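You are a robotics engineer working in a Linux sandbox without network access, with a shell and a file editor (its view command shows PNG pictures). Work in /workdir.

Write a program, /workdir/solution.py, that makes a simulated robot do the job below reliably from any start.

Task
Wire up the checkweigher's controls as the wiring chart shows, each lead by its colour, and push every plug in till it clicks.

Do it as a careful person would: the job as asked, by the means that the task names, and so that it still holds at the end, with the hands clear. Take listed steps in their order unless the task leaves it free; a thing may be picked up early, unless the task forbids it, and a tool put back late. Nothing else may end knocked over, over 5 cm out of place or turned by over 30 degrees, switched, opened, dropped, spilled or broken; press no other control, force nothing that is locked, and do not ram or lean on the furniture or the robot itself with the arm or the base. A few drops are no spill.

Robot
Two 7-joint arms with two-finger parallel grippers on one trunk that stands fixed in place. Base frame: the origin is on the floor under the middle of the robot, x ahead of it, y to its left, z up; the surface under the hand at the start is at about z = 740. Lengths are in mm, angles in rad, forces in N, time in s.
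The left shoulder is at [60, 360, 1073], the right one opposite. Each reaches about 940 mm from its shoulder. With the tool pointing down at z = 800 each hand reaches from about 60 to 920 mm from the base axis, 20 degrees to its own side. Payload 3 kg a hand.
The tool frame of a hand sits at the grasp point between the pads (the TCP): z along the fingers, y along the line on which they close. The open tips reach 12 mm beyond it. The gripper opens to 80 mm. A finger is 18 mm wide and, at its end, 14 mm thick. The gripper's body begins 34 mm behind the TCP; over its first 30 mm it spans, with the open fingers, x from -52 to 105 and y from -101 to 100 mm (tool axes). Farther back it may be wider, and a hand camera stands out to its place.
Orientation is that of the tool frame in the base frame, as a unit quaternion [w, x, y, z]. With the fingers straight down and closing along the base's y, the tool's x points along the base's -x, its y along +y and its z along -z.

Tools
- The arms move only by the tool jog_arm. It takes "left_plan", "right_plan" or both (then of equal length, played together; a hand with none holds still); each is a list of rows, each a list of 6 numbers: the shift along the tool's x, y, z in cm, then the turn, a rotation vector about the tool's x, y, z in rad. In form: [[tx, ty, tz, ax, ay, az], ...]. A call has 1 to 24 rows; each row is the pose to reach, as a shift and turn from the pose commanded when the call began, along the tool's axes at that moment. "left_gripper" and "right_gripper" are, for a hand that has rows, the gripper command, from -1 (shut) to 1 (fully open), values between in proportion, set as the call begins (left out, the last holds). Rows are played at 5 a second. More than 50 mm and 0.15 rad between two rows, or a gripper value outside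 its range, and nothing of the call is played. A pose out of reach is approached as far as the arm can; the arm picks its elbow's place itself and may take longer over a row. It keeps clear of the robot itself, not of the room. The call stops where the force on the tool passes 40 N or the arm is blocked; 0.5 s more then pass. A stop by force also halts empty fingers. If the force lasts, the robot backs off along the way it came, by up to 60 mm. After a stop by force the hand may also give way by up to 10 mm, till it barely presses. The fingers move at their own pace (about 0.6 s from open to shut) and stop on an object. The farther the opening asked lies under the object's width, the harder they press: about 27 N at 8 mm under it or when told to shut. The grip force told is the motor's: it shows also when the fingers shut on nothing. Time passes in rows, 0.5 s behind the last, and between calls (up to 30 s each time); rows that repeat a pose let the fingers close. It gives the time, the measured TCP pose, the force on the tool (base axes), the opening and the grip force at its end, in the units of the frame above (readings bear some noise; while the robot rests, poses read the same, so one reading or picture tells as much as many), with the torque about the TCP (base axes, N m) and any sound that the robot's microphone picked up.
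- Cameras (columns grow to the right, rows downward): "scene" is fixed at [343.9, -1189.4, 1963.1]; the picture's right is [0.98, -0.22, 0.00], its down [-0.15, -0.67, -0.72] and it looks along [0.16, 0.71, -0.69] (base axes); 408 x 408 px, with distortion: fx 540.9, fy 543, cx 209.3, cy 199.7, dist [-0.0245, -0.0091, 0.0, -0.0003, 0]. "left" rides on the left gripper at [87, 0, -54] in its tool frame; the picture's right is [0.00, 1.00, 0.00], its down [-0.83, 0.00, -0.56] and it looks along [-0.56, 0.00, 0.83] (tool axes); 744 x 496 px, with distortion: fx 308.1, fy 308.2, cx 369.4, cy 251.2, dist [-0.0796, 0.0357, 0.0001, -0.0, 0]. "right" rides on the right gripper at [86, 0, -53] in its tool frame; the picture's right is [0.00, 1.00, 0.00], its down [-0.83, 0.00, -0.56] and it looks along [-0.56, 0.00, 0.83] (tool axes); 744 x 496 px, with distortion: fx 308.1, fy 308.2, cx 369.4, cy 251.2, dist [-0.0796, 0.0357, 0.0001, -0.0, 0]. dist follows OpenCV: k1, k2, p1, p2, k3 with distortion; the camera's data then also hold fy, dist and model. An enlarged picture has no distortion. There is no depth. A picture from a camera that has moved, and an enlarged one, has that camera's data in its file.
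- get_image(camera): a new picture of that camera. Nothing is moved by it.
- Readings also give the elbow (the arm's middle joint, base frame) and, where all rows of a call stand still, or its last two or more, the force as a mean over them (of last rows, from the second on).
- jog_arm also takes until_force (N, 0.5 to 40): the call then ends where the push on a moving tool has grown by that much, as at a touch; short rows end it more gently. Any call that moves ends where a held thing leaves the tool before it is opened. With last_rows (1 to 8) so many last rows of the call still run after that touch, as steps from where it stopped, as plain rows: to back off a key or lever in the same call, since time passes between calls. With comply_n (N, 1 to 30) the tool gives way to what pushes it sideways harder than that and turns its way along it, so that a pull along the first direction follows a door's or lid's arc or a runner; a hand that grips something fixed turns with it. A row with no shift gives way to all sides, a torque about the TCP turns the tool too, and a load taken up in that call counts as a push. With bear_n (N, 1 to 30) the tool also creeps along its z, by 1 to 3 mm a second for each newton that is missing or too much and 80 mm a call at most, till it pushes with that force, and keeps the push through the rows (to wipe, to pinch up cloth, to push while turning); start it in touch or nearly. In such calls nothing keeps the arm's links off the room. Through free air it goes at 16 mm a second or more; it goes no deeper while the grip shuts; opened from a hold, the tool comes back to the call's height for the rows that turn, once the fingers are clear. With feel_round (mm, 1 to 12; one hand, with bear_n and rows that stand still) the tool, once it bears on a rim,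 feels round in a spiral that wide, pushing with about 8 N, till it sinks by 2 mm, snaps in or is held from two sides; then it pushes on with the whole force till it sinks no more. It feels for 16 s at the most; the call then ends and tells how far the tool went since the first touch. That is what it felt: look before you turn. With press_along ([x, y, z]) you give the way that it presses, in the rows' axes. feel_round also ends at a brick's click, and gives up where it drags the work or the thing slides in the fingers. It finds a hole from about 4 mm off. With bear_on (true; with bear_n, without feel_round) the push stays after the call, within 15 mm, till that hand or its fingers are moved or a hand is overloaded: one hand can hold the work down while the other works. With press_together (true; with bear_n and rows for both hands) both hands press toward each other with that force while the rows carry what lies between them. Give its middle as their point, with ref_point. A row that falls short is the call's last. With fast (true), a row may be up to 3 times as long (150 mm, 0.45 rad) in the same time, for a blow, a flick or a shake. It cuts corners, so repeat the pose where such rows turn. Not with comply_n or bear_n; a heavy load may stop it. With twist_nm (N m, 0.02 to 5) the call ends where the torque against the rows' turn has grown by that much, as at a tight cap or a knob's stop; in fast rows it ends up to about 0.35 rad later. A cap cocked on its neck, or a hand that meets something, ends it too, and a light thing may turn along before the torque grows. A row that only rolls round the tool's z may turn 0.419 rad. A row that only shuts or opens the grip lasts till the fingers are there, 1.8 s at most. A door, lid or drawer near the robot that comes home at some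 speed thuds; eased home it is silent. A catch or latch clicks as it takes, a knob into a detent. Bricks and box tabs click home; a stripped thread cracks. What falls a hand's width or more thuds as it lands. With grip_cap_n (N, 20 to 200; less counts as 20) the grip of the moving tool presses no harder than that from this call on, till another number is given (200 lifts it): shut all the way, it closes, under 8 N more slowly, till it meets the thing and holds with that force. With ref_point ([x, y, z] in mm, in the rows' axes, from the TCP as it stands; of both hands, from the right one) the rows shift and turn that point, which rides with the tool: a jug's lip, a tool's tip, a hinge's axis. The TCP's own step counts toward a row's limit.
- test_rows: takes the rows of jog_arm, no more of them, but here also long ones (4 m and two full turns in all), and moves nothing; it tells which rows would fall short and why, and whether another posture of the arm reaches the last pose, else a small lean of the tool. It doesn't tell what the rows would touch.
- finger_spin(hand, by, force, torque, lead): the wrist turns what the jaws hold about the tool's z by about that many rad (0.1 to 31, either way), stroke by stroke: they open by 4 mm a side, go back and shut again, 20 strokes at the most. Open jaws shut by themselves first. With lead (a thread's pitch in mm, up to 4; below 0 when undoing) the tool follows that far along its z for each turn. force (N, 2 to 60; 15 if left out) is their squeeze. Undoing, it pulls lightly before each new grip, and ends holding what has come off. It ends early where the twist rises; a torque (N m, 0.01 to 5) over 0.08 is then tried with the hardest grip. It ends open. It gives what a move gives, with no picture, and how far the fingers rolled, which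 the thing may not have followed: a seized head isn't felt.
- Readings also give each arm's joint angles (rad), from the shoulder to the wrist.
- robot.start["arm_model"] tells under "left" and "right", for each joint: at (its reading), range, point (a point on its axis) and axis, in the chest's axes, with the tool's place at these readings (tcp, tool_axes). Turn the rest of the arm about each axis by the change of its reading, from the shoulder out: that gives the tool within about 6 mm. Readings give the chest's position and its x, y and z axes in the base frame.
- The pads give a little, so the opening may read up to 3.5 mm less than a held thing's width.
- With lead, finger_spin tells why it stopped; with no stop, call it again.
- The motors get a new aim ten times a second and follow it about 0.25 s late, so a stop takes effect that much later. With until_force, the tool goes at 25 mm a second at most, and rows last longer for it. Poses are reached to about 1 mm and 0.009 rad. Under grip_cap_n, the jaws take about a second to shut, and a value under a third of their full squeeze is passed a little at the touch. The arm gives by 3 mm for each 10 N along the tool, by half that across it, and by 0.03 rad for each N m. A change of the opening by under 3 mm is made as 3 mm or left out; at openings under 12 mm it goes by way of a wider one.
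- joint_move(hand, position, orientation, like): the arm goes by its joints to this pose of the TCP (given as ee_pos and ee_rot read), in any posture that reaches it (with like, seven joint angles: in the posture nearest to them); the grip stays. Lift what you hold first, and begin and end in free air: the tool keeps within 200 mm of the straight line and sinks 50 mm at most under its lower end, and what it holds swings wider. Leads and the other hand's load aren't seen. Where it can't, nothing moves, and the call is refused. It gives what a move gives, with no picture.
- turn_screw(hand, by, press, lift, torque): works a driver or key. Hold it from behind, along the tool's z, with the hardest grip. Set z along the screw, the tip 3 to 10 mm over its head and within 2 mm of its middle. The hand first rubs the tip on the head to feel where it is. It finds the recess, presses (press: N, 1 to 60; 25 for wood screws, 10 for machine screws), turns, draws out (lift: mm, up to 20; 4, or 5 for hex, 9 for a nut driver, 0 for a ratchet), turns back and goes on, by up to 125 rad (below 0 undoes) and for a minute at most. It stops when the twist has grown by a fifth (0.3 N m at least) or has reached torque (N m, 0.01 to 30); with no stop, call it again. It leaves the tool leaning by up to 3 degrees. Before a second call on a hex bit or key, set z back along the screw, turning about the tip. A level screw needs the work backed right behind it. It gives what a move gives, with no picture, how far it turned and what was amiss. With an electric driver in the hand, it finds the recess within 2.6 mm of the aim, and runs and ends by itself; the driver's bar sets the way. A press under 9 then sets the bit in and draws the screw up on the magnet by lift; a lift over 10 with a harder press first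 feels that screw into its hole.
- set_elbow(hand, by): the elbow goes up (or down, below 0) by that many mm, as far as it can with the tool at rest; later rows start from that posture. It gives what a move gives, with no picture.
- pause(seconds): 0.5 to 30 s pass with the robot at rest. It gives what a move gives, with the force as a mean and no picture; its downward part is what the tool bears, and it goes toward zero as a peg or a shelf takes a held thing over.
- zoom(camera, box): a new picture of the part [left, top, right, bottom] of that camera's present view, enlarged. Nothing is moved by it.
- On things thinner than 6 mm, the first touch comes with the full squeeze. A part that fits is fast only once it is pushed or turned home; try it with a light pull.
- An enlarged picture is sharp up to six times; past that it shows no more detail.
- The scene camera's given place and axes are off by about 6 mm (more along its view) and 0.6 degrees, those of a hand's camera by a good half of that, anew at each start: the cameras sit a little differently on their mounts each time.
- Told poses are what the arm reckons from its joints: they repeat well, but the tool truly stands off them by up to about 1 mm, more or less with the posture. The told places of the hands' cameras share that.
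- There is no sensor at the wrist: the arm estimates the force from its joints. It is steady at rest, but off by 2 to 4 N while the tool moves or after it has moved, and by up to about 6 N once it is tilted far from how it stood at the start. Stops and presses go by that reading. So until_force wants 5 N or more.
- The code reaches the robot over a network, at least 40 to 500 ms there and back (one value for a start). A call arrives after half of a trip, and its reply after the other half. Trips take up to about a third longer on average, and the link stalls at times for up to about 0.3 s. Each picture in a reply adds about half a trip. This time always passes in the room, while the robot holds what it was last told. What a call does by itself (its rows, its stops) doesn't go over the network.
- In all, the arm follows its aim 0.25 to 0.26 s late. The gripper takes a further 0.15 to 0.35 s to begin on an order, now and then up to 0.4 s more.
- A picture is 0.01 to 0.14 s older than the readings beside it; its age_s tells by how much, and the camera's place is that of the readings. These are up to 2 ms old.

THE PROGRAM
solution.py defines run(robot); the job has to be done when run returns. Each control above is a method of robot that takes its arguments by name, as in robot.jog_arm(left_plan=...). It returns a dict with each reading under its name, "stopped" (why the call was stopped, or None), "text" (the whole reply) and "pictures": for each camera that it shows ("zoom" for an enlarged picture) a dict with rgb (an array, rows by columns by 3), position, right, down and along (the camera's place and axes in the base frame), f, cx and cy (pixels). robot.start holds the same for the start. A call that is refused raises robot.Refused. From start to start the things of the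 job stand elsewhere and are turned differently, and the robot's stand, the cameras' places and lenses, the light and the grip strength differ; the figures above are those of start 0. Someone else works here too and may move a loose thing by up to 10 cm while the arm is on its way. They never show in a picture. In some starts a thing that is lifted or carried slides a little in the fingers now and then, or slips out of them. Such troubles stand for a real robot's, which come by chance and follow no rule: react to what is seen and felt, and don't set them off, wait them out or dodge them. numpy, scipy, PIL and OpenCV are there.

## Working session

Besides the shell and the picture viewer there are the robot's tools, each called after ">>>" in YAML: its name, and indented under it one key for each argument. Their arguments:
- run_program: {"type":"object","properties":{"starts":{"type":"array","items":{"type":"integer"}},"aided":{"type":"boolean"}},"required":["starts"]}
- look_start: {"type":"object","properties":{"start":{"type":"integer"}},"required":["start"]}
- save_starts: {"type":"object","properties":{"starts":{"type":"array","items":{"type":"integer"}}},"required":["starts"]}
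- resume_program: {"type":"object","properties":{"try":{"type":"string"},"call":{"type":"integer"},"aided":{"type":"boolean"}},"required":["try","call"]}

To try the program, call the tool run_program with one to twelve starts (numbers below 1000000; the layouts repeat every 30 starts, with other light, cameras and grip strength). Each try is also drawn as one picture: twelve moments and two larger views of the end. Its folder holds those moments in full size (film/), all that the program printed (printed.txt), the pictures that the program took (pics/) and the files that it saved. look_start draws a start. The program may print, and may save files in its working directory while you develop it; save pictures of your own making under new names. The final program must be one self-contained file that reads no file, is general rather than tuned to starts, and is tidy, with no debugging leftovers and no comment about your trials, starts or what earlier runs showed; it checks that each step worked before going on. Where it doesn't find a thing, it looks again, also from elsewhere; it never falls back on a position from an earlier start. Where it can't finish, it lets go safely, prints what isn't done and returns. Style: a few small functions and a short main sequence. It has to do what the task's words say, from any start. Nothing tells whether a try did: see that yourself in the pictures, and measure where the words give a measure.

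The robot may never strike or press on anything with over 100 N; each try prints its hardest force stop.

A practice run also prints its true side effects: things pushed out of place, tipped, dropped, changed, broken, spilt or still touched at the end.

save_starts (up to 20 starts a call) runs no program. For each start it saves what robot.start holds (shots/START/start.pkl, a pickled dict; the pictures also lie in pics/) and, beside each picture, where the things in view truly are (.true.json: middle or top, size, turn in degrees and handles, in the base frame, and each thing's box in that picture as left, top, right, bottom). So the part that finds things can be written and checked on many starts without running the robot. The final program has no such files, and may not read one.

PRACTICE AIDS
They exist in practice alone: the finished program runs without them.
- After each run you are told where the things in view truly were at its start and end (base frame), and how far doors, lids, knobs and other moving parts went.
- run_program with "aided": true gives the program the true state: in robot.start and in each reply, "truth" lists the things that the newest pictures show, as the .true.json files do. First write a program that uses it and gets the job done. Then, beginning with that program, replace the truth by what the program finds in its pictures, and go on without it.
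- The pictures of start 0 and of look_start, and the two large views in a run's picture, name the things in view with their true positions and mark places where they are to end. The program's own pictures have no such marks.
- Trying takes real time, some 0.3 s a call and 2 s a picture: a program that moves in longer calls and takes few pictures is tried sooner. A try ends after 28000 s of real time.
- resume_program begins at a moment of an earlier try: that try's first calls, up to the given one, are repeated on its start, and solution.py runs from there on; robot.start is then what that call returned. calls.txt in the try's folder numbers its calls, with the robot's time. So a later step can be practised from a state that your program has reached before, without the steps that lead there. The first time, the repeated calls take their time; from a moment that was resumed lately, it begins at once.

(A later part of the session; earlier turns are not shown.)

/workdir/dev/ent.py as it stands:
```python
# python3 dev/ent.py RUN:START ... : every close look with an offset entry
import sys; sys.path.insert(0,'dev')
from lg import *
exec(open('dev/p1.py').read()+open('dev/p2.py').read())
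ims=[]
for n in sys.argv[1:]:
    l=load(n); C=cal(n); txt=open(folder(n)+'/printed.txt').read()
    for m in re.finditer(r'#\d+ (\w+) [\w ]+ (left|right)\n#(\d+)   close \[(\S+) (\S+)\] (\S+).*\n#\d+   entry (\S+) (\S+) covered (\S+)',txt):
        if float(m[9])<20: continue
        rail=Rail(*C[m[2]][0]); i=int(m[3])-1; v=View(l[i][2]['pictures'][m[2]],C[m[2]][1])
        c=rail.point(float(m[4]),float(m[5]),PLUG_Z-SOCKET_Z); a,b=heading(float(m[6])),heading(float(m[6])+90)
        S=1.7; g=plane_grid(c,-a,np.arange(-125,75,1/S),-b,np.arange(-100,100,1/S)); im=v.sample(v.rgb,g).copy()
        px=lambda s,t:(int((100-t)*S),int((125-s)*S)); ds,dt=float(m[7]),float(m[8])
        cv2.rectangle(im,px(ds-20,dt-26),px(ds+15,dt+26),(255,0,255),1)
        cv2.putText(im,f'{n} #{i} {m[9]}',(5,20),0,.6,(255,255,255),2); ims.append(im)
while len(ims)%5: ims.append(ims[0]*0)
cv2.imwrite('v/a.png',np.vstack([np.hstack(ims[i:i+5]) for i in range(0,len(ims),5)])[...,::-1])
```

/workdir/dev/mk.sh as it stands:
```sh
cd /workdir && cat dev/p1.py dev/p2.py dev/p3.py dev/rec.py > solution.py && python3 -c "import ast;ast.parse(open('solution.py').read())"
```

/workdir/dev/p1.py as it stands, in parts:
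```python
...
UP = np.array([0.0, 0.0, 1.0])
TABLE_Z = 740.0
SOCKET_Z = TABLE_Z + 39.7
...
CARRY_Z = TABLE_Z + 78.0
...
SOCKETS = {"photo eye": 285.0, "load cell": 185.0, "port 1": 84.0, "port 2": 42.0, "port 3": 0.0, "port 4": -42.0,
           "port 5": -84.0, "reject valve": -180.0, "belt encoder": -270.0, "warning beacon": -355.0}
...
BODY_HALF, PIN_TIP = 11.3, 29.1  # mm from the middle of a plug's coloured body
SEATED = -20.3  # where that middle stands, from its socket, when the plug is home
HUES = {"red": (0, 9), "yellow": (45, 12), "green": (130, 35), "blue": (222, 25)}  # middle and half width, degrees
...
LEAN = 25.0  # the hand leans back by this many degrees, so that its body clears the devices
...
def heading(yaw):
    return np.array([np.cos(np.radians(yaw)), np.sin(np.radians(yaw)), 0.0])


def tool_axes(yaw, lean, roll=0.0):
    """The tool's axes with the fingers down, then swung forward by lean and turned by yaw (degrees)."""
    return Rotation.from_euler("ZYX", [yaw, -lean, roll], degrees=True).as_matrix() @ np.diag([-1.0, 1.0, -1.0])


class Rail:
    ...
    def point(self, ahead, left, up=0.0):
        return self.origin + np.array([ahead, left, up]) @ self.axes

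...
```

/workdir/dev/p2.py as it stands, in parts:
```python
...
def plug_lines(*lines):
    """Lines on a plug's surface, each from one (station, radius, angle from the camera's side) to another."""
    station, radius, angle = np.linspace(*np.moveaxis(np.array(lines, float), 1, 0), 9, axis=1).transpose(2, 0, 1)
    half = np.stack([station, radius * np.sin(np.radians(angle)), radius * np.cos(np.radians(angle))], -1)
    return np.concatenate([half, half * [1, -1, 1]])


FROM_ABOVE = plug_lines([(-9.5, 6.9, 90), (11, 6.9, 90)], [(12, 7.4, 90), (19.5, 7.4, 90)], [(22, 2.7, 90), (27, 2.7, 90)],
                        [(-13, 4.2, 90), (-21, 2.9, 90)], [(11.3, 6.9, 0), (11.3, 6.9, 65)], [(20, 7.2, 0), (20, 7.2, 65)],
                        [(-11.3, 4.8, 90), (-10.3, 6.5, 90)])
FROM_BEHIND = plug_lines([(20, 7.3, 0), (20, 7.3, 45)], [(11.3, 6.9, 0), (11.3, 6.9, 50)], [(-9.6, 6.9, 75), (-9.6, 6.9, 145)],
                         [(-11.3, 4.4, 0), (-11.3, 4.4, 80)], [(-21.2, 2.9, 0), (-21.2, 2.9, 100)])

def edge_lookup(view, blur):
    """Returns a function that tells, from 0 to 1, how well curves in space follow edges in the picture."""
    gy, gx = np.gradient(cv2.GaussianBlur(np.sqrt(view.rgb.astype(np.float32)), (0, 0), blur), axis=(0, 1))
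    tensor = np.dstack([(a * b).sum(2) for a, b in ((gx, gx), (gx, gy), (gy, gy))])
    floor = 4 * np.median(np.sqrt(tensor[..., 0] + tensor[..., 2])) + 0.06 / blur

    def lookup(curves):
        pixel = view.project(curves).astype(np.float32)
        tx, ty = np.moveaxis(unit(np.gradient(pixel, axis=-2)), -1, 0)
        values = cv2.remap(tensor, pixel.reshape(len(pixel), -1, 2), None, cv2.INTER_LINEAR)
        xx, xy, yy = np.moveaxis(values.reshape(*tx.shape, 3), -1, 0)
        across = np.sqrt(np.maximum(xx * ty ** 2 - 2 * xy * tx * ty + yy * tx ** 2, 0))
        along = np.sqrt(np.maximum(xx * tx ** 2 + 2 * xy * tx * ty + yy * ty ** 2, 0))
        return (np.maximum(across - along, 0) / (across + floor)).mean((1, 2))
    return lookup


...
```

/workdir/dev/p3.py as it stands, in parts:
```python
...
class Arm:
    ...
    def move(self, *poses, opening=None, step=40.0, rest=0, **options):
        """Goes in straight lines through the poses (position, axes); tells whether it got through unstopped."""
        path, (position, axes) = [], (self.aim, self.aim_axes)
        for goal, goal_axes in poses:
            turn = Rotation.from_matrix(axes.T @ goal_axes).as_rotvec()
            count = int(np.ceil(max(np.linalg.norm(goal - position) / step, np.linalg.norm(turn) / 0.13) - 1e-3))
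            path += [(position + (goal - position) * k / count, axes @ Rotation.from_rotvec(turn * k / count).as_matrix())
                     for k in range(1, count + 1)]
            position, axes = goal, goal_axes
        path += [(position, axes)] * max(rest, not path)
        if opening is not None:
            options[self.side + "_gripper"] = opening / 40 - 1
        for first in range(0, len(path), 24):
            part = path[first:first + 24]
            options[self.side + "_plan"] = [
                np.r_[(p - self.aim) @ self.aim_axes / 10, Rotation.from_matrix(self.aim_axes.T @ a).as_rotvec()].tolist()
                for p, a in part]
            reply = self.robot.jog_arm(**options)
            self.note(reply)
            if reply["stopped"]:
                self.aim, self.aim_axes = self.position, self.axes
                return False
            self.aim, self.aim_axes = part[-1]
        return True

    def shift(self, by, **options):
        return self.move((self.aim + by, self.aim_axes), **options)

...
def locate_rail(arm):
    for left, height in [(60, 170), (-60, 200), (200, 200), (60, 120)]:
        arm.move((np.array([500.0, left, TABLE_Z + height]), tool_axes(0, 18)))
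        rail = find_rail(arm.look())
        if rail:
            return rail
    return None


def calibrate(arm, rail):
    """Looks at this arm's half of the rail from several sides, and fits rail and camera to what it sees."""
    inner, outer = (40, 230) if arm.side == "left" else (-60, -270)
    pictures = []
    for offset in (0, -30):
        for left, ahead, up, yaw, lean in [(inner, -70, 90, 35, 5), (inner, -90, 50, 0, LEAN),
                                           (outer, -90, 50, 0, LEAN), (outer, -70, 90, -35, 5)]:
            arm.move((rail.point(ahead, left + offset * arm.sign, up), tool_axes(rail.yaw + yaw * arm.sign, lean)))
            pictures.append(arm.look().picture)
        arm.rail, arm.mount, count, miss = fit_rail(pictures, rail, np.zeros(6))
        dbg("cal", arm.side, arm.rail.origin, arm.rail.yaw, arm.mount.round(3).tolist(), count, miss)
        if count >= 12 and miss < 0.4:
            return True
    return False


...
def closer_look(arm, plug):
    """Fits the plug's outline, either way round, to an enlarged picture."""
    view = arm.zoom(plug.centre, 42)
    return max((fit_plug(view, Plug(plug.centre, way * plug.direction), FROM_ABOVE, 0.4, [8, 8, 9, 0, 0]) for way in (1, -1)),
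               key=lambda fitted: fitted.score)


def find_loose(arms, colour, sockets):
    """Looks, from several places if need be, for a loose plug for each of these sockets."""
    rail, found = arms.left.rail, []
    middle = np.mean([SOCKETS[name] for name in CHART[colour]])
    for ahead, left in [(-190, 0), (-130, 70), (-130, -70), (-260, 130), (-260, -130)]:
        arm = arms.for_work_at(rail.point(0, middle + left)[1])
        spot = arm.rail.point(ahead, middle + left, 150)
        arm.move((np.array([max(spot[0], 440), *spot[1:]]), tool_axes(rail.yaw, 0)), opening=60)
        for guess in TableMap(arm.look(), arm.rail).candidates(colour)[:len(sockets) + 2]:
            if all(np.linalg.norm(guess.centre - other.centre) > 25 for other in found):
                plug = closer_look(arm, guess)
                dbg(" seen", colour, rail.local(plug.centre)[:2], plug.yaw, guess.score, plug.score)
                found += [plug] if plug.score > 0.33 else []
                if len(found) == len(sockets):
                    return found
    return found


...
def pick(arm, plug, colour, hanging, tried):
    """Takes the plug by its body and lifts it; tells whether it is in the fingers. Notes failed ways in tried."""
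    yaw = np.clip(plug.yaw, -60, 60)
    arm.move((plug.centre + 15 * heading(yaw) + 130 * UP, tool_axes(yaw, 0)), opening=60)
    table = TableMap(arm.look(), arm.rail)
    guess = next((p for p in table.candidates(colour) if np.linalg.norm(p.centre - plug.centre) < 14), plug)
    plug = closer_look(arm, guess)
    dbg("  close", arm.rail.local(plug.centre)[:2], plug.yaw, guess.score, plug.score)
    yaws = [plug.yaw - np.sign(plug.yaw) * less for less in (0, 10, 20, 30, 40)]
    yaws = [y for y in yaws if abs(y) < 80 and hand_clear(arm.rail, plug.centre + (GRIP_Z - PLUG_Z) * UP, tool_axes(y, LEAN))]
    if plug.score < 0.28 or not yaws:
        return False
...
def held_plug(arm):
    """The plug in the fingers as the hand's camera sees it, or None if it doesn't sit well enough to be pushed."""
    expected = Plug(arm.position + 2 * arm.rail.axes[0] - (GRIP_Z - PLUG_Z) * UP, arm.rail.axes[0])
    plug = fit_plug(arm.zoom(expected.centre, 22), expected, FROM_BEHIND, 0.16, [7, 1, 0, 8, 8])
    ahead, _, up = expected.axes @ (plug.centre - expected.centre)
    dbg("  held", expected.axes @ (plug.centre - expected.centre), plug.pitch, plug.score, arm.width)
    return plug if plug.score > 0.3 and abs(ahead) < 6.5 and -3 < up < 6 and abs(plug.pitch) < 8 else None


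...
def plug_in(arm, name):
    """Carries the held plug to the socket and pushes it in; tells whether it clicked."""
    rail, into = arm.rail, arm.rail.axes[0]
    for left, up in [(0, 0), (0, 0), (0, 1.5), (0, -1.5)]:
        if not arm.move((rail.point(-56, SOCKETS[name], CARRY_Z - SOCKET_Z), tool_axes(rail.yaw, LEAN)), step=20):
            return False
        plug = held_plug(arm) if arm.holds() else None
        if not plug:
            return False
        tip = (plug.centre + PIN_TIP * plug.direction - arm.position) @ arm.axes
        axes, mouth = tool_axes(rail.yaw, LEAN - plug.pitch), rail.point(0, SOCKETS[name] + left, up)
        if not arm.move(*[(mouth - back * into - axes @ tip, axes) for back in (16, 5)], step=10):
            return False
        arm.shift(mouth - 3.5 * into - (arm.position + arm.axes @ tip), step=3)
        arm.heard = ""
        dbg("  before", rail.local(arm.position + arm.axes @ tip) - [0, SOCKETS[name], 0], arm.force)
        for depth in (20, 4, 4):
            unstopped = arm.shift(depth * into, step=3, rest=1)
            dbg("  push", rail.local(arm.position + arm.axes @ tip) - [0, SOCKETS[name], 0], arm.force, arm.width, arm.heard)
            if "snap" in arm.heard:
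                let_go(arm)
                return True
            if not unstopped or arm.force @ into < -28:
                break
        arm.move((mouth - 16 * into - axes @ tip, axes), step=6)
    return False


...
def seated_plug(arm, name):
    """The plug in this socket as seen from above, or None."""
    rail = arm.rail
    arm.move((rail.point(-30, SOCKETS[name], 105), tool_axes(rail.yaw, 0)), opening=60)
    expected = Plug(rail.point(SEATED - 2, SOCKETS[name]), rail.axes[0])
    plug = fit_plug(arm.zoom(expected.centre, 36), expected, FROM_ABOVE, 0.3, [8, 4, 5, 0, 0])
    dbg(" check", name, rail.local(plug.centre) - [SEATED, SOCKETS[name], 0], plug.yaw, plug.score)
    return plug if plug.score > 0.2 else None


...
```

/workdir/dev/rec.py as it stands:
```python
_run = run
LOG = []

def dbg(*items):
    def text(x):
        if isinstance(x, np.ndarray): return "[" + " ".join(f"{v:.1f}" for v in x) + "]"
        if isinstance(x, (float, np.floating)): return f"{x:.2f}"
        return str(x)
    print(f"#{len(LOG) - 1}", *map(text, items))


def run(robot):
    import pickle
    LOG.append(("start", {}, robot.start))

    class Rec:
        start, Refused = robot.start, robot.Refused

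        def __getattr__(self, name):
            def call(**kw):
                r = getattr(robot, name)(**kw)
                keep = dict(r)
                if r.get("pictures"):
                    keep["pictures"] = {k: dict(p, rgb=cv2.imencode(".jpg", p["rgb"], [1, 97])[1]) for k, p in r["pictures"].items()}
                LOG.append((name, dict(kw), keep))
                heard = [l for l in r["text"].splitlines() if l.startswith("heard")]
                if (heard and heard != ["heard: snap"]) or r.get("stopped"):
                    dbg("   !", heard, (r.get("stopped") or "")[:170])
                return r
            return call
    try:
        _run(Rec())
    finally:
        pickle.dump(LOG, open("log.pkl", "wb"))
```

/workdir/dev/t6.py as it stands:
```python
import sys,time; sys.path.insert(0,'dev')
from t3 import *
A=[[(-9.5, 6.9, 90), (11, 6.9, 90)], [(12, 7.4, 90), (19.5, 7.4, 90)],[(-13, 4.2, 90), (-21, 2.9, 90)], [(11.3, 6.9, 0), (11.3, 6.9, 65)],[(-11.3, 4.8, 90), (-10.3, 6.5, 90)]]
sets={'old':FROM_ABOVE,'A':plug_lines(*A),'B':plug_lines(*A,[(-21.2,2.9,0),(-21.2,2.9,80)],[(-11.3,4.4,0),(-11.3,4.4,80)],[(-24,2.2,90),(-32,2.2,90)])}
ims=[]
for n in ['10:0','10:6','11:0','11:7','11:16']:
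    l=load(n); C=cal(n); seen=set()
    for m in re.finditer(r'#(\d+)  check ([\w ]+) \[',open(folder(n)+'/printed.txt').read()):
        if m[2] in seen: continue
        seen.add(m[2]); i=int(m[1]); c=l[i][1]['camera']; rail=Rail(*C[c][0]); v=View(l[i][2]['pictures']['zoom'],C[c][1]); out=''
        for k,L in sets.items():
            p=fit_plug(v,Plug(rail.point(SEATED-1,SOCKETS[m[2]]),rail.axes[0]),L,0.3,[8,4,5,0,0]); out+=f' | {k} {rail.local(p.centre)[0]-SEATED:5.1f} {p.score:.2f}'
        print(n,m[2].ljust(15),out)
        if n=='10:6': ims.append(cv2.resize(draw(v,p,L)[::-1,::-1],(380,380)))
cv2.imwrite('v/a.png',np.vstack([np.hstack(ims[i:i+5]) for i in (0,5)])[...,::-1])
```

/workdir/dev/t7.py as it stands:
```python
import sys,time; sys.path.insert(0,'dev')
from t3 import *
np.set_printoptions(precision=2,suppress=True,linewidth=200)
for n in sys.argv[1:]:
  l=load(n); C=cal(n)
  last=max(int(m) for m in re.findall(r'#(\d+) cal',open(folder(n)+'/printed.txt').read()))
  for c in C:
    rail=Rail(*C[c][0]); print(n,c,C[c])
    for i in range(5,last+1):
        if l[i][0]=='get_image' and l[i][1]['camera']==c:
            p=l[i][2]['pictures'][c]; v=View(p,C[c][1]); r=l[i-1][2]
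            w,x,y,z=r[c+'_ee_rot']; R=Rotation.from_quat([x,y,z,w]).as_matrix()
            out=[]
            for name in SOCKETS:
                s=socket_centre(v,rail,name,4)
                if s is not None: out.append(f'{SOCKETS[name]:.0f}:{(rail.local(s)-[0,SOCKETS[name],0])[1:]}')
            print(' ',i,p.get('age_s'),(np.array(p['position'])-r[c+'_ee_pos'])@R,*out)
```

```bash
cd /workdir; python3 - <<'E'
p='dev/p1.py'; s=open(p).read()
s=s.replace("SEATED = -20.3","SEATED = -20.5")
open(p,'w').write(s)
p='dev/p2.py'; s=open(p).read()
a=s.index("FROM_ABOVE = "); b=s.index("def edge_lookup")
s=s[:a]+'''BODY_LINES = [[(-9.5, 6.9, 90), (11, 6.9, 90)], [(12, 7.4, 90), (19.5, 7.4, 90)], [(-13, 4.2, 90), (-21, 2.9, 90)],
              [(11.3, 6.9, 0), (11.3, 6.9, 65)], [(-11.3, 4.8, 90), (-10.3, 6.5, 90)]]
SLEEVE_LINES = [[(-11.3, 4.4, 0), (-11.3, 4.4, 80)], [(-21.2, 2.9, 0), (-21.2, 2.9, 90)]]
LOOSE_LINES = plug_lines(*BODY_LINES, [(20, 7.2, 0), (20, 7.2, 65)], [(22, 2.7, 90), (27, 2.7, 90)])
SEATED_LINES = plug_lines(*BODY_LINES, *SLEEVE_LINES, [(-24, 2.2, 90), (-32, 2.2, 90)])
HELD_LINES = plug_lines(*SLEEVE_LINES, [(20, 7.3, 0), (20, 7.3, 45)], [(11.3, 6.9, 0), (11.3, 6.9, 50)],
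                        [(-9.6, 6.9, 75), (-9.6, 6.9, 145)])


'''+s[b:]
open(p,'w').write(s)
p='dev/p3.py'; s=open(p).read()
s=s.replace("plug.direction), FROM_ABOVE,","plug.direction), LOOSE_LINES,").replace("expected, FROM_BEHIND, 0.16, [7, 1, 0, 8, 8]","expected, HELD_LINES, 0.16, [7, 2, 0, 8, 8]").replace("expected, FROM_ABOVE,","expected, SEATED_LINES,")
s=s.replace("rail.point(SEATED - 2,","rail.point(SEATED - 1,").replace("plug if plug.score > 0.2 else None","plug if plug.score > 0.275 else None")
s=s.replace('''            if reply["stopped"]:
''','''            if reply["stopped"] or "out of reach" in reply["text"] or np.linalg.norm(self.position - part[-1][0]) > 15:
''')
s=s.replace('''    def shift(self, by, **options):''','''    def stand(self, position, axes, **options):
        """Goes to a pose and comes fully to rest there, as pictures and fine readings need."""
        return self.move((position, axes), rest=3, **options)

    def shift(self, by, **options):''')
s=s.replace("arm.move((np.array([500.0, left, TABLE_Z + height]), tool_axes(0, 18)))","arm.stand(np.array([500.0, left, TABLE_Z + height]), tool_axes(0, 18))")
s=s.replace("arm.move((rail.point(ahead, left + offset * arm.sign, up), tool_axes(rail.yaw + yaw * arm.sign, lean)))","arm.stand(rail.point(ahead, left + offset * arm.sign, up), tool_axes(rail.yaw + yaw * arm.sign, lean))")
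s=s.replace("for offset in (0, -30):","for offset, allowed in ((0, 0.25), (-30, 1.0)):").replace("miss < 0.4","miss < allowed")
s=s.replace("arm.move((np.array([max(spot[0], 440), *spot[1:]]), tool_axes(rail.yaw, 0)), opening=60)","arm.stand(np.array([max(spot[0], 440), *spot[1:]]), tool_axes(rail.yaw, 0), opening=60)")
s=s.replace("arm.move((plug.centre + 15 * heading(yaw) + 130 * UP, tool_axes(yaw, 0)), opening=60)","arm.stand(plug.centre + 15 * heading(yaw) + 130 * UP, tool_axes(yaw, 0), opening=60)")
s=s.replace("arm.move((rail.point(-56, SOCKETS[name], CARRY_Z - SOCKET_Z), tool_axes(rail.yaw, LEAN)), step=20)","arm.stand(rail.point(-56, SOCKETS[name], CARRY_Z - SOCKET_Z), tool_axes(rail.yaw, LEAN), step=20)")
s=s.replace("for back in (16, 5)], step=10)","for back in (16, 5)], step=10, rest=2)")
s=s.replace("arm.move((rail.point(-30, SOCKETS[name], 105), tool_axes(rail.yaw, 0)), opening=60)","arm.stand(rail.point(-30, SOCKETS[name], 105), tool_axes(rail.yaw, 0), opening=60)")
open(p,'w').write(s)
p='dev/rec.py'; s=open(p).read()
s=s.replace('or r.get("stopped"):','or r.get("stopped") or "out of reach" in r["text"]:').replace('[:170])','[:170], "OUT OF REACH" * ("out of reach" in r["text"]))')
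s=s.replace('''    print(f"#{len(LOG) - 1}", *map(text, items))''','''    OUT.append(" ".join([f"#{len(LOG) - 1}", *map(text, items)]))''').replace("LOG = []","LOG, OUT = [], []")
s=s.replace('''        pickle.dump(LOG''','''        open("dbg.txt", "w").write("\\n".join(OUT) + "\\n")
        pickle.dump(LOG''')
open(p,'w').write(s)
E
sed -i "s#'/printed.txt'#'/dbg.txt'#" dev/lg.py dev/ent.py dev/t6.py dev/t7.py
for d in runs/010_* runs/011_*; do cp $d/printed.txt $d/dbg.txt; done
cat > dev/sm.py <<'E'
# summary of runs: python3 dev/sm.py RUN
import sys,glob,re,numpy as np
for d in sorted(glob.glob(f'/workdir/runs/{int(sys.argv[1]):03d}_*'),key=lambda d:int(d.split('start')[-1])):
    T=open(d+'/dbg.txt').read().splitlines(); print('=====',d.split('/')[-1],T[-1].split()[0],open(d+'/printed.txt').read()[-600:])
    num=lambda t:[float(x) for x in re.findall(r'-?\d+\.?\d*',t.split(' ',1)[1].replace('port ','port_').replace('port_1','').replace('port_2','').replace('port_3','').replace('port_4','').replace('port_5',''))]
    cur=''
    for t in T:
        w=t.split(); k=w[1]; v=num(t); odd=False
        if k=='cal': odd=v[-1]>0.15
        elif k=='seen': odd=v[-1]<0.38
        elif k=='close': odd=v[-1]<0.38 or abs(v[2])>55
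        elif k=='entry': odd=abs(v[0])+abs(v[1])>3 or v[-1]>40
        elif k=='grasp': odd=max(map(abs,v[:3]))>1.8 or not 12.5<v[3]<14.5 or max(map(abs,v[4:]))>6
        elif k=='held': odd=abs(v[0])>2.5 or abs(v[1])>1 or abs(v[2])>1.8 or abs(v[3])>2.5 or v[4]<0.42
        elif k=='before': odd=max(abs(v[1]),abs(v[2]))>1.2
        elif k=='push': odd='snap' not in t or v[3]<-30
        elif k=='check': odd=v[0]<-0.7 or v[0]>0.9 or v[-1]<0.33
        elif k=='!': odd=True
        else: cur=' '.join(w[1:]); continue
        if odd: print(t[:150],' <',cur if k not in('seen','check','cal') else '','>')
E
sh dev/mk.sh
```

```text
(no output)
```

>>> run_program:
  starts: [1,2,3,4,5,7,8,9,10,11]
  aided: true

```text
start 1: the program ran to its end; ended at 393 s after 264 calls; force stops 0; side effects: none; picture: runs/012_start1/film.png
truly, at the start (base frame, mm): green lead middle [440.0, 109.0, 743.0]; green plug middle [577.0, 133.0, 747.0], turned -92.0 degrees; green plug middle [550.0, 63.0, 747.0], turned -92.0 degrees; yellow lead middle [495.0, 223.0, 743.0]; yellow plug middle [597.0, 306.0, 747.0], turned -70.0 degrees; yellow plug middle [626.0, 228.0, 747.0], turned -70.0 degrees; red lead middle [465.0, -170.0, 743.0]; red plug middle [585.0, -117.0, 747.0], turned -85.0 degrees; red plug middle [593.0, -201.0, 747.0], turned -85.0 degrees; blue lead middle [492.0, -8.0, 743.0]; blue plug middle [622.0, 13.0, 747.0], turned -101.0 degrees; blue plug middle [607.0, -70.0, 747.0], turned -98.0 degrees; black lead middle [443.0, -315.0, 743.0]; black plug middle [567.0, -272.0, 747.0], turned -90.0 degrees; black plug middle [567.0, -356.0, 747.0], turned -90.0 degrees
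truly, at the end (base frame, mm): green lead middle [573.0, 117.0, 758.0]; green plug middle [695.0, 165.0, 779.0], turned -90.0 degrees; green plug middle [695.0, 64.0, 780.0], turned -90.0 degrees; yellow lead middle [584.0, 143.0, 763.0]; yellow plug middle [695.0, 265.0, 780.0], turned -90.0 degrees; yellow plug middle [695.0, 22.0, 780.0], turned -90.0 degrees; red lead middle [591.0, -156.0, 760.0]; red plug middle [695.0, -20.0, 780.0], turned -90.0 degrees; red plug middle [695.0, -290.0, 780.0], turned -90.0 degrees; blue lead middle [575.0, -129.0, 757.0]; blue plug middle [695.0, -62.0, 780.0], turned -90.0 degrees; blue plug middle [695.0, -200.0, 780.0], turned -90.0 degrees; black lead middle [591.0, -239.0, 762.0]; black plug middle [695.0, -104.0, 780.0], turned -90.0 degrees; black plug middle [695.0, -375.0, 780.0], turned -90.0 degrees

start 2: the program ran to its end; ended at 435 s after 274 calls; force stops 0; side effects: none; picture: runs/012_start2/film.png
truly, at the start (base frame, mm): green lead middle [488.0, -24.0, 744.0]; green plug middle [602.0, 41.0, 747.0], turned -81.0 degrees; green plug middle [619.0, -41.0, 747.0], turned -80.0 degrees; yellow lead middle [478.0, 216.0, 743.0]; yellow plug middle [600.0, 264.0, 747.0], turned -87.0 degrees; yellow plug middle [604.0, 180.0, 747.0], turned -87.0 degrees; red lead middle [479.0, -182.0, 743.0]; red plug middle [600.0, -131.0, 747.0], turned -86.0 degrees; red plug middle [606.0, -215.0, 747.0], turned -86.0 degrees; blue lead middle [512.0, -38.0, 743.0]; blue plug middle [637.0, 4.0, 747.0], turned -90.0 degrees; blue plug middle [637.0, -80.0, 747.0], turned -90.0 degrees; black lead middle [480.0, -377.0, 743.0]; black plug middle [554.0, -269.0, 747.0], turned -53.0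 degrees; black plug middle [605.0, -336.0, 747.0], turned -53.0 degrees
truly, at the end (base frame, mm): green lead middle [573.0, 112.0, 758.0]; green plug middle [695.0, 165.0, 780.0], turned -90.0 degrees; green plug middle [695.0, 64.0, 780.0], turned -90.0 degrees; yellow lead middle [585.0, 144.0, 763.0]; yellow plug middle [695.0, 265.0, 780.0], turned -90.0 degrees; yellow plug middle [695.0, 22.0, 780.0], turned -90.0 degrees; red lead middle [591.0, -155.0, 761.0]; red plug middle [695.0, -20.0, 780.0], turned -90.0 degrees; red plug middle [695.0, -290.0, 780.0], turned -90.0 degrees; blue lead middle [574.0, -129.0, 757.0]; blue plug middle [695.0, -62.0, 780.0], turned -90.0 degrees; blue plug middle [695.0, -200.0, 780.0], turned -90.0 degrees; black lead middle [591.0, -239.0, 762.0]; black plug middle [695.0, -104.0, 780.0], turned -90.0 degrees; black plug middle [695.0, -375.0, 780.0], turned -90.0 degrees

start 3: the program ran to its end; ended at 400 s after 268 calls; force stops 0; side effects: none; picture: runs/012_start3/film.png
truly, at the start (base frame, mm): green lead middle [414.0, -32.0, 744.0]; green plug middle [544.0, 11.0, 747.0], turned -88.0 degrees; green plug middle [533.0, -78.0, 747.0], turned -90.0 degrees; yellow lead middle [497.0, 248.0, 743.0]; yellow plug middle [628.0, 247.0, 747.0], turned -109.0 degrees; yellow plug middle [600.0, 167.0, 747.0], turned -109.0 degrees; red lead middle [483.0, -260.0, 743.0]; red plug middle [586.0, -179.0, 747.0], turned -71.0 degrees; red plug middle [615.0, -258.0, 747.0], turned -70.0 degrees; blue lead middle [490.0, -65.0, 743.0]; blue plug middle [615.0, -27.0, 747.0], turned -92.0 degrees; blue plug middle [613.0, -111.0, 747.0], turned -91.0 degrees; black lead middle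 [439.0, -317.0, 745.0]; black plug middle [568.0, -328.0, 748.0], turned -109.0 degrees; black plug middle [538.0, -403.0, 747.0], turned -115.0 degrees
truly, at the end (base frame, mm): green lead middle [573.0, 66.0, 758.0]; green plug middle [694.0, 115.0, 779.0], turned -90.0 degrees; green plug middle [695.0, 14.0, 780.0], turned -90.0 degrees; yellow lead middle [585.0, 95.0, 763.0]; yellow plug middle [695.0, 215.0, 780.0], turned -90.0 degrees; yellow plug middle [695.0, -28.0, 780.0], turned -90.0 degrees; red lead middle [591.0, -204.0, 760.0]; red plug middle [695.0, -70.0, 780.0], turned -90.0 degrees; red plug middle [695.0, -340.0, 779.0], turned -90.0 degrees; blue lead middle [575.0, -180.0, 757.0]; blue plug middle [695.0, -112.0, 780.0], turned -90.0 degrees; blue plug middle [695.0, -250.0, 780.0], turned -90.0 degrees; black lead middle [591.0, -289.0, 762.0]; black plug middle [695.0, -154.0, 780.0], turned -90.0 degrees; black plug middle [695.0, -425.0, 779.0], turned -90.0 degrees

start 4: the program ran to its end; ended at 524 s after 366 calls; force stops 0; side effects: none; picture: runs/012_start4/film.png
truly, at the start (base frame, mm): green lead middle [415.0, 108.0, 743.0]; green plug middle [540.0, 150.0, 747.0], turned -90.0 degrees; green plug middle [540.0, 66.0, 747.0], turned -90.0 degrees; yellow lead middle [438.0, 239.0, 743.0]; yellow plug middle [555.0, 298.0, 747.0], turned -82.0 degrees; yellow plug middle [567.0, 215.0, 747.0], turned -82.0 degrees; red lead middle [396.0, -124.0, 744.0]; red plug middle [507.0, -54.0, 747.0], turned -75.0 degrees; red plug middle [528.0, -135.0, 747.0], turned -75.0 degrees; blue lead middle [451.0, -46.0, 743.0]; blue plug middle [574.0, 10.0, 747.0], turned -84.0 degrees; blue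 plug middle [574.0, -75.0, 747.0], turned -81.0 degrees; black lead middle [430.0, -380.0, 743.0]; black plug middle [535.0, -301.0, 747.0], turned -72.0 degrees; black plug middle [561.0, -380.0, 747.0], turned -72.0 degrees; wiring chart middle [884.0, 57.0, 873.0], turned -92.0 degrees
truly, at the end (base frame, mm): green lead middle [523.0, 111.0, 758.0]; green plug middle [645.0, 165.0, 779.0], turned -90.0 degrees; green plug middle [645.0, 64.0, 780.0], turned -90.0 degrees; yellow lead middle [534.0, 144.0, 762.0]; yellow plug middle [645.0, 265.0, 779.0], turned -90.0 degrees; yellow plug middle [645.0, 22.0, 779.0], turned -90.0 degrees; red lead middle [541.0, -155.0, 759.0]; red plug middle [645.0, -20.0, 780.0], turned -90.0 degrees; red plug middle [645.0, -290.0, 780.0], turned -90.0 degrees; blue lead middle [524.0, -133.0, 759.0]; blue plug middle [645.0, -62.0, 780.0], turned -90.0 degrees; blue plug middle [645.0, -200.0, 780.0], turned -90.0 degrees; black lead middle [541.0, -240.0, 763.0]; black plug middle [645.0, -104.0, 780.0], turned -90.0 degrees; black plug middle [645.0, -375.0, 780.0], turned -90.0 degrees
Not done: the yellow lead is not plugged into port 2.
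Not done: the black lead is not plugged into warning beacon.

start 5: the program ran to its end; ended at 499 s after 259 calls; force stops 0; side effects: none; picture: runs/012_start5/film.png
truly, at the start (base frame, mm): green lead middle [519.0, 111.0, 744.0]; green plug middle [647.0, 141.0, 747.0], turned -96.0 degrees; green plug middle [639.0, 57.0, 747.0], turned -96.0 degrees; yellow lead middle [533.0, 232.0, 743.0]; yellow plug middle [656.0, 278.0, 747.0], turned -88.0 degrees; yellow plug middle [658.0, 194.0, 747.0], turned -88.0 degrees; red lead middle [496.0, -112.0, 743.0]; red plug middle [590.0, -21.0, 747.0], turned -64.0 degrees; red plug middle [626.0, -97.0, 747.0], turned -64.0 degrees; blue lead middle [560.0, 65.0, 743.0]; blue plug middle [685.0, 106.0, 747.0], turned -90.0 degrees; blue plug middle [684.0, 22.0, 747.0], turned -90.0 degrees; black lead middle [543.0, -247.0, 743.0]; black plug middle [654.0, -177.0, 747.0], turned -76.0 degrees; black plug middle [674.0, -259.0, 747.0], turned -76.0 degrees
truly, at the end (base frame, mm): green lead middle [623.0, 213.0, 759.0]; green plug middle [745.0, 265.0, 780.0], turned -90.0 degrees; green plug middle [745.0, 164.0, 780.0], turned -90.0 degrees; yellow lead middle [635.0, 242.0, 760.0]; yellow plug middle [745.0, 365.0, 780.0], turned -90.0 degrees; yellow plug middle [745.0, 122.0, 780.0], turned -90.0 degrees; red lead middle [641.0, -55.0, 761.0]; red plug middle [745.0, 80.0, 780.0], turned -90.0 degrees; red plug middle [745.0, -190.0, 780.0], turned -90.0 degrees; blue lead middle [625.0, -30.0, 758.0]; blue plug middle [745.0, 38.0, 780.0], turned -90.0 degrees; blue plug middle [745.0, -100.0, 780.0], turned -90.0 degrees; black lead middle [641.0, -139.0, 762.0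]; black plug middle [745.0, -4.0, 780.0], turned -90.0 degrees; black plug middle [745.0, -275.0, 780.0], turned -90.0 degrees

start 7: the program ran to its end; ended at 486 s after 268 calls; force stops 0; side effects: none; picture: runs/012_start7/film.png
truly, at the start (base frame, mm): green lead middle [468.0, 22.0, 744.0]; green plug middle [571.0, 92.0, 748.0], turned -78.0 degrees; green plug middle [604.0, 14.0, 747.0], turned -75.0 degrees; yellow lead middle [456.0, 119.0, 744.0]; yellow plug middle [542.0, 220.0, 747.0], turned -60.0 degrees; yellow plug middle [584.0, 146.0, 747.0], turned -59.0 degrees; red lead middle [461.0, -175.0, 743.0]; red plug middle [566.0, -95.0, 747.0], turned -73.0 degrees; red plug middle [592.0, -175.0, 747.0], turned -71.0 degrees; blue lead middle [497.0, -97.0, 744.0]; blue plug middle [624.0, -52.0, 747.0], turned -89.0 degrees; blue plug middle [618.0, -136.0, 747.0], turned -87.0 degrees; black lead middle [466.0, -312.0, 743.0]; black plug middle [597.0, -306.0, 747.0], turned -106.0 degrees; black plug middle [574.0, -387.0, 747.0], turned -106.0 degrees; wiring chart middle [912.0, -82.0, 873.0], turned -88.0 degrees
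truly, at the end (base frame, mm): green lead middle [594.0, 93.0, 753.0]; green plug middle [694.0, 114.0, 780.0], turned -86.0 degrees; green plug middle [695.0, 14.0, 780.0], turned -90.0 degrees; yellow lead middle [585.0, 93.0, 761.0]; yellow plug middle [695.0, 215.0, 780.0], turned -90.0 degrees; yellow plug middle [695.0, -28.0, 780.0], turned -90.0 degrees; red lead middle [591.0, -202.0, 762.0]; red plug middle [695.0, -70.0, 780.0], turned -90.0 degrees; red plug middle [695.0, -340.0, 780.0], turned -90.0 degrees; blue lead middle [575.0, -183.0, 758.0]; blue plug middle [695.0, -112.0, 780.0], turned -90.0 degrees; blue plug middle [695.0, -250.0, 780.0], turned -90.0 degrees; black lead middle [591.0, -289.0, 764.0]; black plug middle [695.0, -154.0, 780.0], turned -90.0 degrees; black plug middle [695.0, -425.0, 780.0], turned -90.0 degrees

start 8: the program ran to its end; ended at 510 s after 289 calls; force stops 0; side effects: none; picture: runs/012_start8/film.png
truly, at the start (base frame, mm): green lead middle [469.0, 181.0, 743.0]; green plug middle [600.0, 188.0, 747.0], turned -106.0 degrees; green plug middle [578.0, 107.0, 747.0], turned -106.0 degrees; yellow lead middle [454.0, 297.0, 743.0]; yellow plug middle [583.0, 320.0, 747.0], turned -99.0 degrees; yellow plug middle [570.0, 237.0, 747.0], turned -99.0 degrees; red lead middle [422.0, -94.0, 744.0]; red plug middle [522.0, -8.0, 747.0], turned -66.0 degrees; red plug middle [552.0, -85.0, 747.0], turned -67.0 degrees; blue lead middle [497.0, -40.0, 743.0]; blue plug middle [604.0, 34.0, 747.0], turned -73.0 degrees; blue plug middle [629.0, -46.0, 747.0], turned -73.0 degrees; black lead middle [399.0, -179.0, 744.0]; black plug middle [527.0, -209.0, 747.0], turned -115.0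 degrees; black plug middle [489.0, -271.0, 747.0], turned -121.0 degrees
truly, at the end (base frame, mm): green lead middle [573.0, 162.0, 759.0]; green plug middle [695.0, 215.0, 780.0], turned -90.0 degrees; green plug middle [695.0, 114.0, 780.0], turned -90.0 degrees; yellow lead middle [585.0, 194.0, 763.0]; yellow plug middle [695.0, 315.0, 780.0], turned -90.0 degrees; yellow plug middle [695.0, 72.0, 780.0], turned -90.0 degrees; red lead middle [590.0, -104.0, 763.0]; red plug middle [695.0, 30.0, 780.0], turned -90.0 degrees; red plug middle [695.0, -240.0, 780.0], turned -90.0 degrees; blue lead middle [575.0, -81.0, 758.0]; blue plug middle [695.0, -12.0, 780.0], turned -90.0 degrees; blue plug middle [695.0, -150.0, 780.0], turned -90.0 degrees; black lead middle [590.0, -190.0, 764.0]; black plug middle [695.0, -54.0, 780.0], turned -90.0 degrees; black plug middle [695.0, -325.0, 780.0], turned -90.0 degrees

start 9: the program ran to its end; ended at 454 s after 302 calls; force stops 0; side effects: none; picture: runs/012_start9/film.png
truly, at the start (base frame, mm): green lead middle [481.0, 140.0, 743.0]; green plug middle [600.0, 194.0, 747.0], turned -84.0 degrees; green plug middle [608.0, 110.0, 747.0], turned -84.0 degrees; yellow lead middle [482.0, 248.0, 743.0]; yellow plug middle [579.0, 337.0, 747.0], turned -66.0 degrees; yellow plug middle [613.0, 260.0, 747.0], turned -66.0 degrees; red lead middle [423.0, -72.0, 744.0]; red plug middle [544.0, -55.0, 748.0], turned -111.0 degrees; red plug middle [545.0, -136.0, 747.0], turned -97.0 degrees; blue lead middle [493.0, 16.0, 745.0]; blue plug middle [621.0, 55.0, 747.0], turned -88.0 degrees; blue plug middle [614.0, -27.0, 747.0], turned -91.0 degrees; black lead middle [473.0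, -310.0, 743.0]; black plug middle [576.0, -229.0, 747.0], turned -70.0 degrees; black plug middle [604.0, -308.0, 747.0], turned -70.0 degrees
truly, at the end (base frame, mm): green lead middle [573.0, 161.0, 758.0]; green plug middle [695.0, 215.0, 780.0], turned -90.0 degrees; green plug middle [695.0, 114.0, 780.0], turned -90.0 degrees; yellow lead middle [585.0, 195.0, 763.0]; yellow plug middle [695.0, 315.0, 780.0], turned -90.0 degrees; yellow plug middle [695.0, 72.0, 780.0], turned -90.0 degrees; red lead middle [591.0, -103.0, 761.0]; red plug middle [695.0, 30.0, 780.0], turned -90.0 degrees; red plug middle [695.0, -240.0, 780.0], turned -90.0 degrees; blue lead middle [575.0, -81.0, 758.0]; blue plug middle [695.0, -12.0, 780.0], turned -90.0 degrees; blue plug middle [695.0, -150.0, 780.0], turned -90.0 degrees; black lead middle [590.0, -189.0, 761.0]; black plug middle [694.0, -54.0, 779.0], turned -90.0 degrees; black plug middle [695.0, -325.0, 780.0], turned -90.0 degrees

start 10: the program ran to its end; ended at 529 s after 291 calls; force stops 0; side effects: none; picture: runs/012_start10/film.png
truly, at the start (base frame, mm): green lead middle [508.0, 122.0, 743.0]; green plug middle [624.0, 183.0, 747.0], turned -81.0 degrees; green plug middle [638.0, 101.0, 747.0], turned -81.0 degrees; yellow lead middle [493.0, 297.0, 743.0]; yellow plug middle [621.0, 327.0, 747.0], turned -96.0 degrees; yellow plug middle [613.0, 244.0, 747.0], turned -96.0 degrees; red lead middle [527.0, -93.0, 743.0]; red plug middle [658.0, -91.0, 747.0], turned -108.0 degrees; red plug middle [632.0, -171.0, 747.0], turned -108.0 degrees; blue lead middle [523.0, 11.0, 743.0]; blue plug middle [647.0, 54.0, 747.0], turned -89.0 degrees; blue plug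 middle [648.0, -30.0, 747.0], turned -89.0 degrees; black lead middle [553.0, -302.0, 743.0]; black plug middle [675.0, -255.0, 747.0], turned -88.0 degrees; black plug middle [679.0, -339.0, 747.0], turned -88.0 degrees
truly, at the end (base frame, mm): green lead middle [623.0, 162.0, 758.0]; green plug middle [745.0, 215.0, 780.0], turned -90.0 degrees; green plug middle [745.0, 114.0, 780.0], turned -90.0 degrees; yellow lead middle [635.0, 195.0, 763.0]; yellow plug middle [744.0, 315.0, 779.0], turned -90.0 degrees; yellow plug middle [745.0, 72.0, 780.0], turned -90.0 degrees; red lead middle [641.0, -102.0, 759.0]; red plug middle [745.0, 30.0, 780.0], turned -90.0 degrees; red plug middle [744.0, -239.0, 779.0], turned -90.0 degrees; blue lead middle [625.0, -79.0, 758.0]; blue plug middle [745.0, -12.0, 780.0], turned -90.0 degrees; blue plug middle [745.0, -150.0, 780.0], turned -90.0 degrees; black lead middle [641.0, -189.0, 761.0]; black plug middle [745.0, -54.0, 780.0], turned -90.0 degrees; black plug middle [745.0, -325.0, 780.0], turned -90.0 degrees

start 11: the program ran to its end; ended at 897 s after 615 calls; force stops 1, the hardest at 40 N; side effects: none; picture: runs/012_start11/film.png
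truly, at the start (base frame, mm): green lead middle [391.0, 103.0, 744.0]; green plug middle [518.0, 120.0, 747.0], turned -103.0 degrees; green plug middle [506.0, 35.0, 747.0], turned -101.0 degrees; yellow lead middle [403.0, 203.0, 744.0]; yellow plug middle [523.0, 267.0, 747.0], turned -80.0 degrees; yellow plug middle [527.0, 186.0, 747.0], turned -78.0 degrees; red lead middle [394.0, -31.0, 744.0]; red plug middle [521.0, -38.0, 747.0], turned -114.0 degrees; red plug middle [497.0, -119.0, 747.0], turned -112.0 degrees; blue lead middle [462.0, -35.0, 743.0]; blue plug middle [587.0, 4.0, 747.0], turned -91.0 degrees; blue plug middle [587.0, -80.0, 747.0], turned -90.0 degrees; black lead middle [448.0, -205.0, 743.0]; black plug middle [579.0, -189.0, 747.0], turned -102.0 degrees; black plug middle [562.0, -271.0, 747.0], turned -102.0 degrees
truly, at the end (base frame, mm): green lead middle [523.0, 114.0, 759.0]; green plug middle [645.0, 165.0, 780.0], turned -90.0 degrees; green plug middle [645.0, 64.0, 780.0], turned -90.0 degrees; yellow lead middle [535.0, 141.0, 760.0]; yellow plug middle [645.0, 265.0, 780.0], turned -90.0 degrees; yellow plug middle [645.0, 22.0, 780.0], turned -90.0 degrees; red lead middle [546.0, -151.0, 762.0]; red plug middle [645.0, -20.0, 780.0], turned -90.0 degrees; red plug middle [644.0, -290.0, 779.0], turned -90.0 degrees; blue lead middle [526.0, -143.0, 757.0]; blue plug middle [645.0, -62.0, 780.0], turned -90.0 degrees; blue plug middle [644.0, -200.0, 779.0], turned -89.0 degrees; black lead middle [541.0, -238.0, 758.0]; black plug middle [644.0, -104.0, 779.0], turned -91.0 degrees; black plug middle [645.0, -375.0, 780.0], turned -90.0 degrees
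Not done: the black lead is not plugged into port 5.
```

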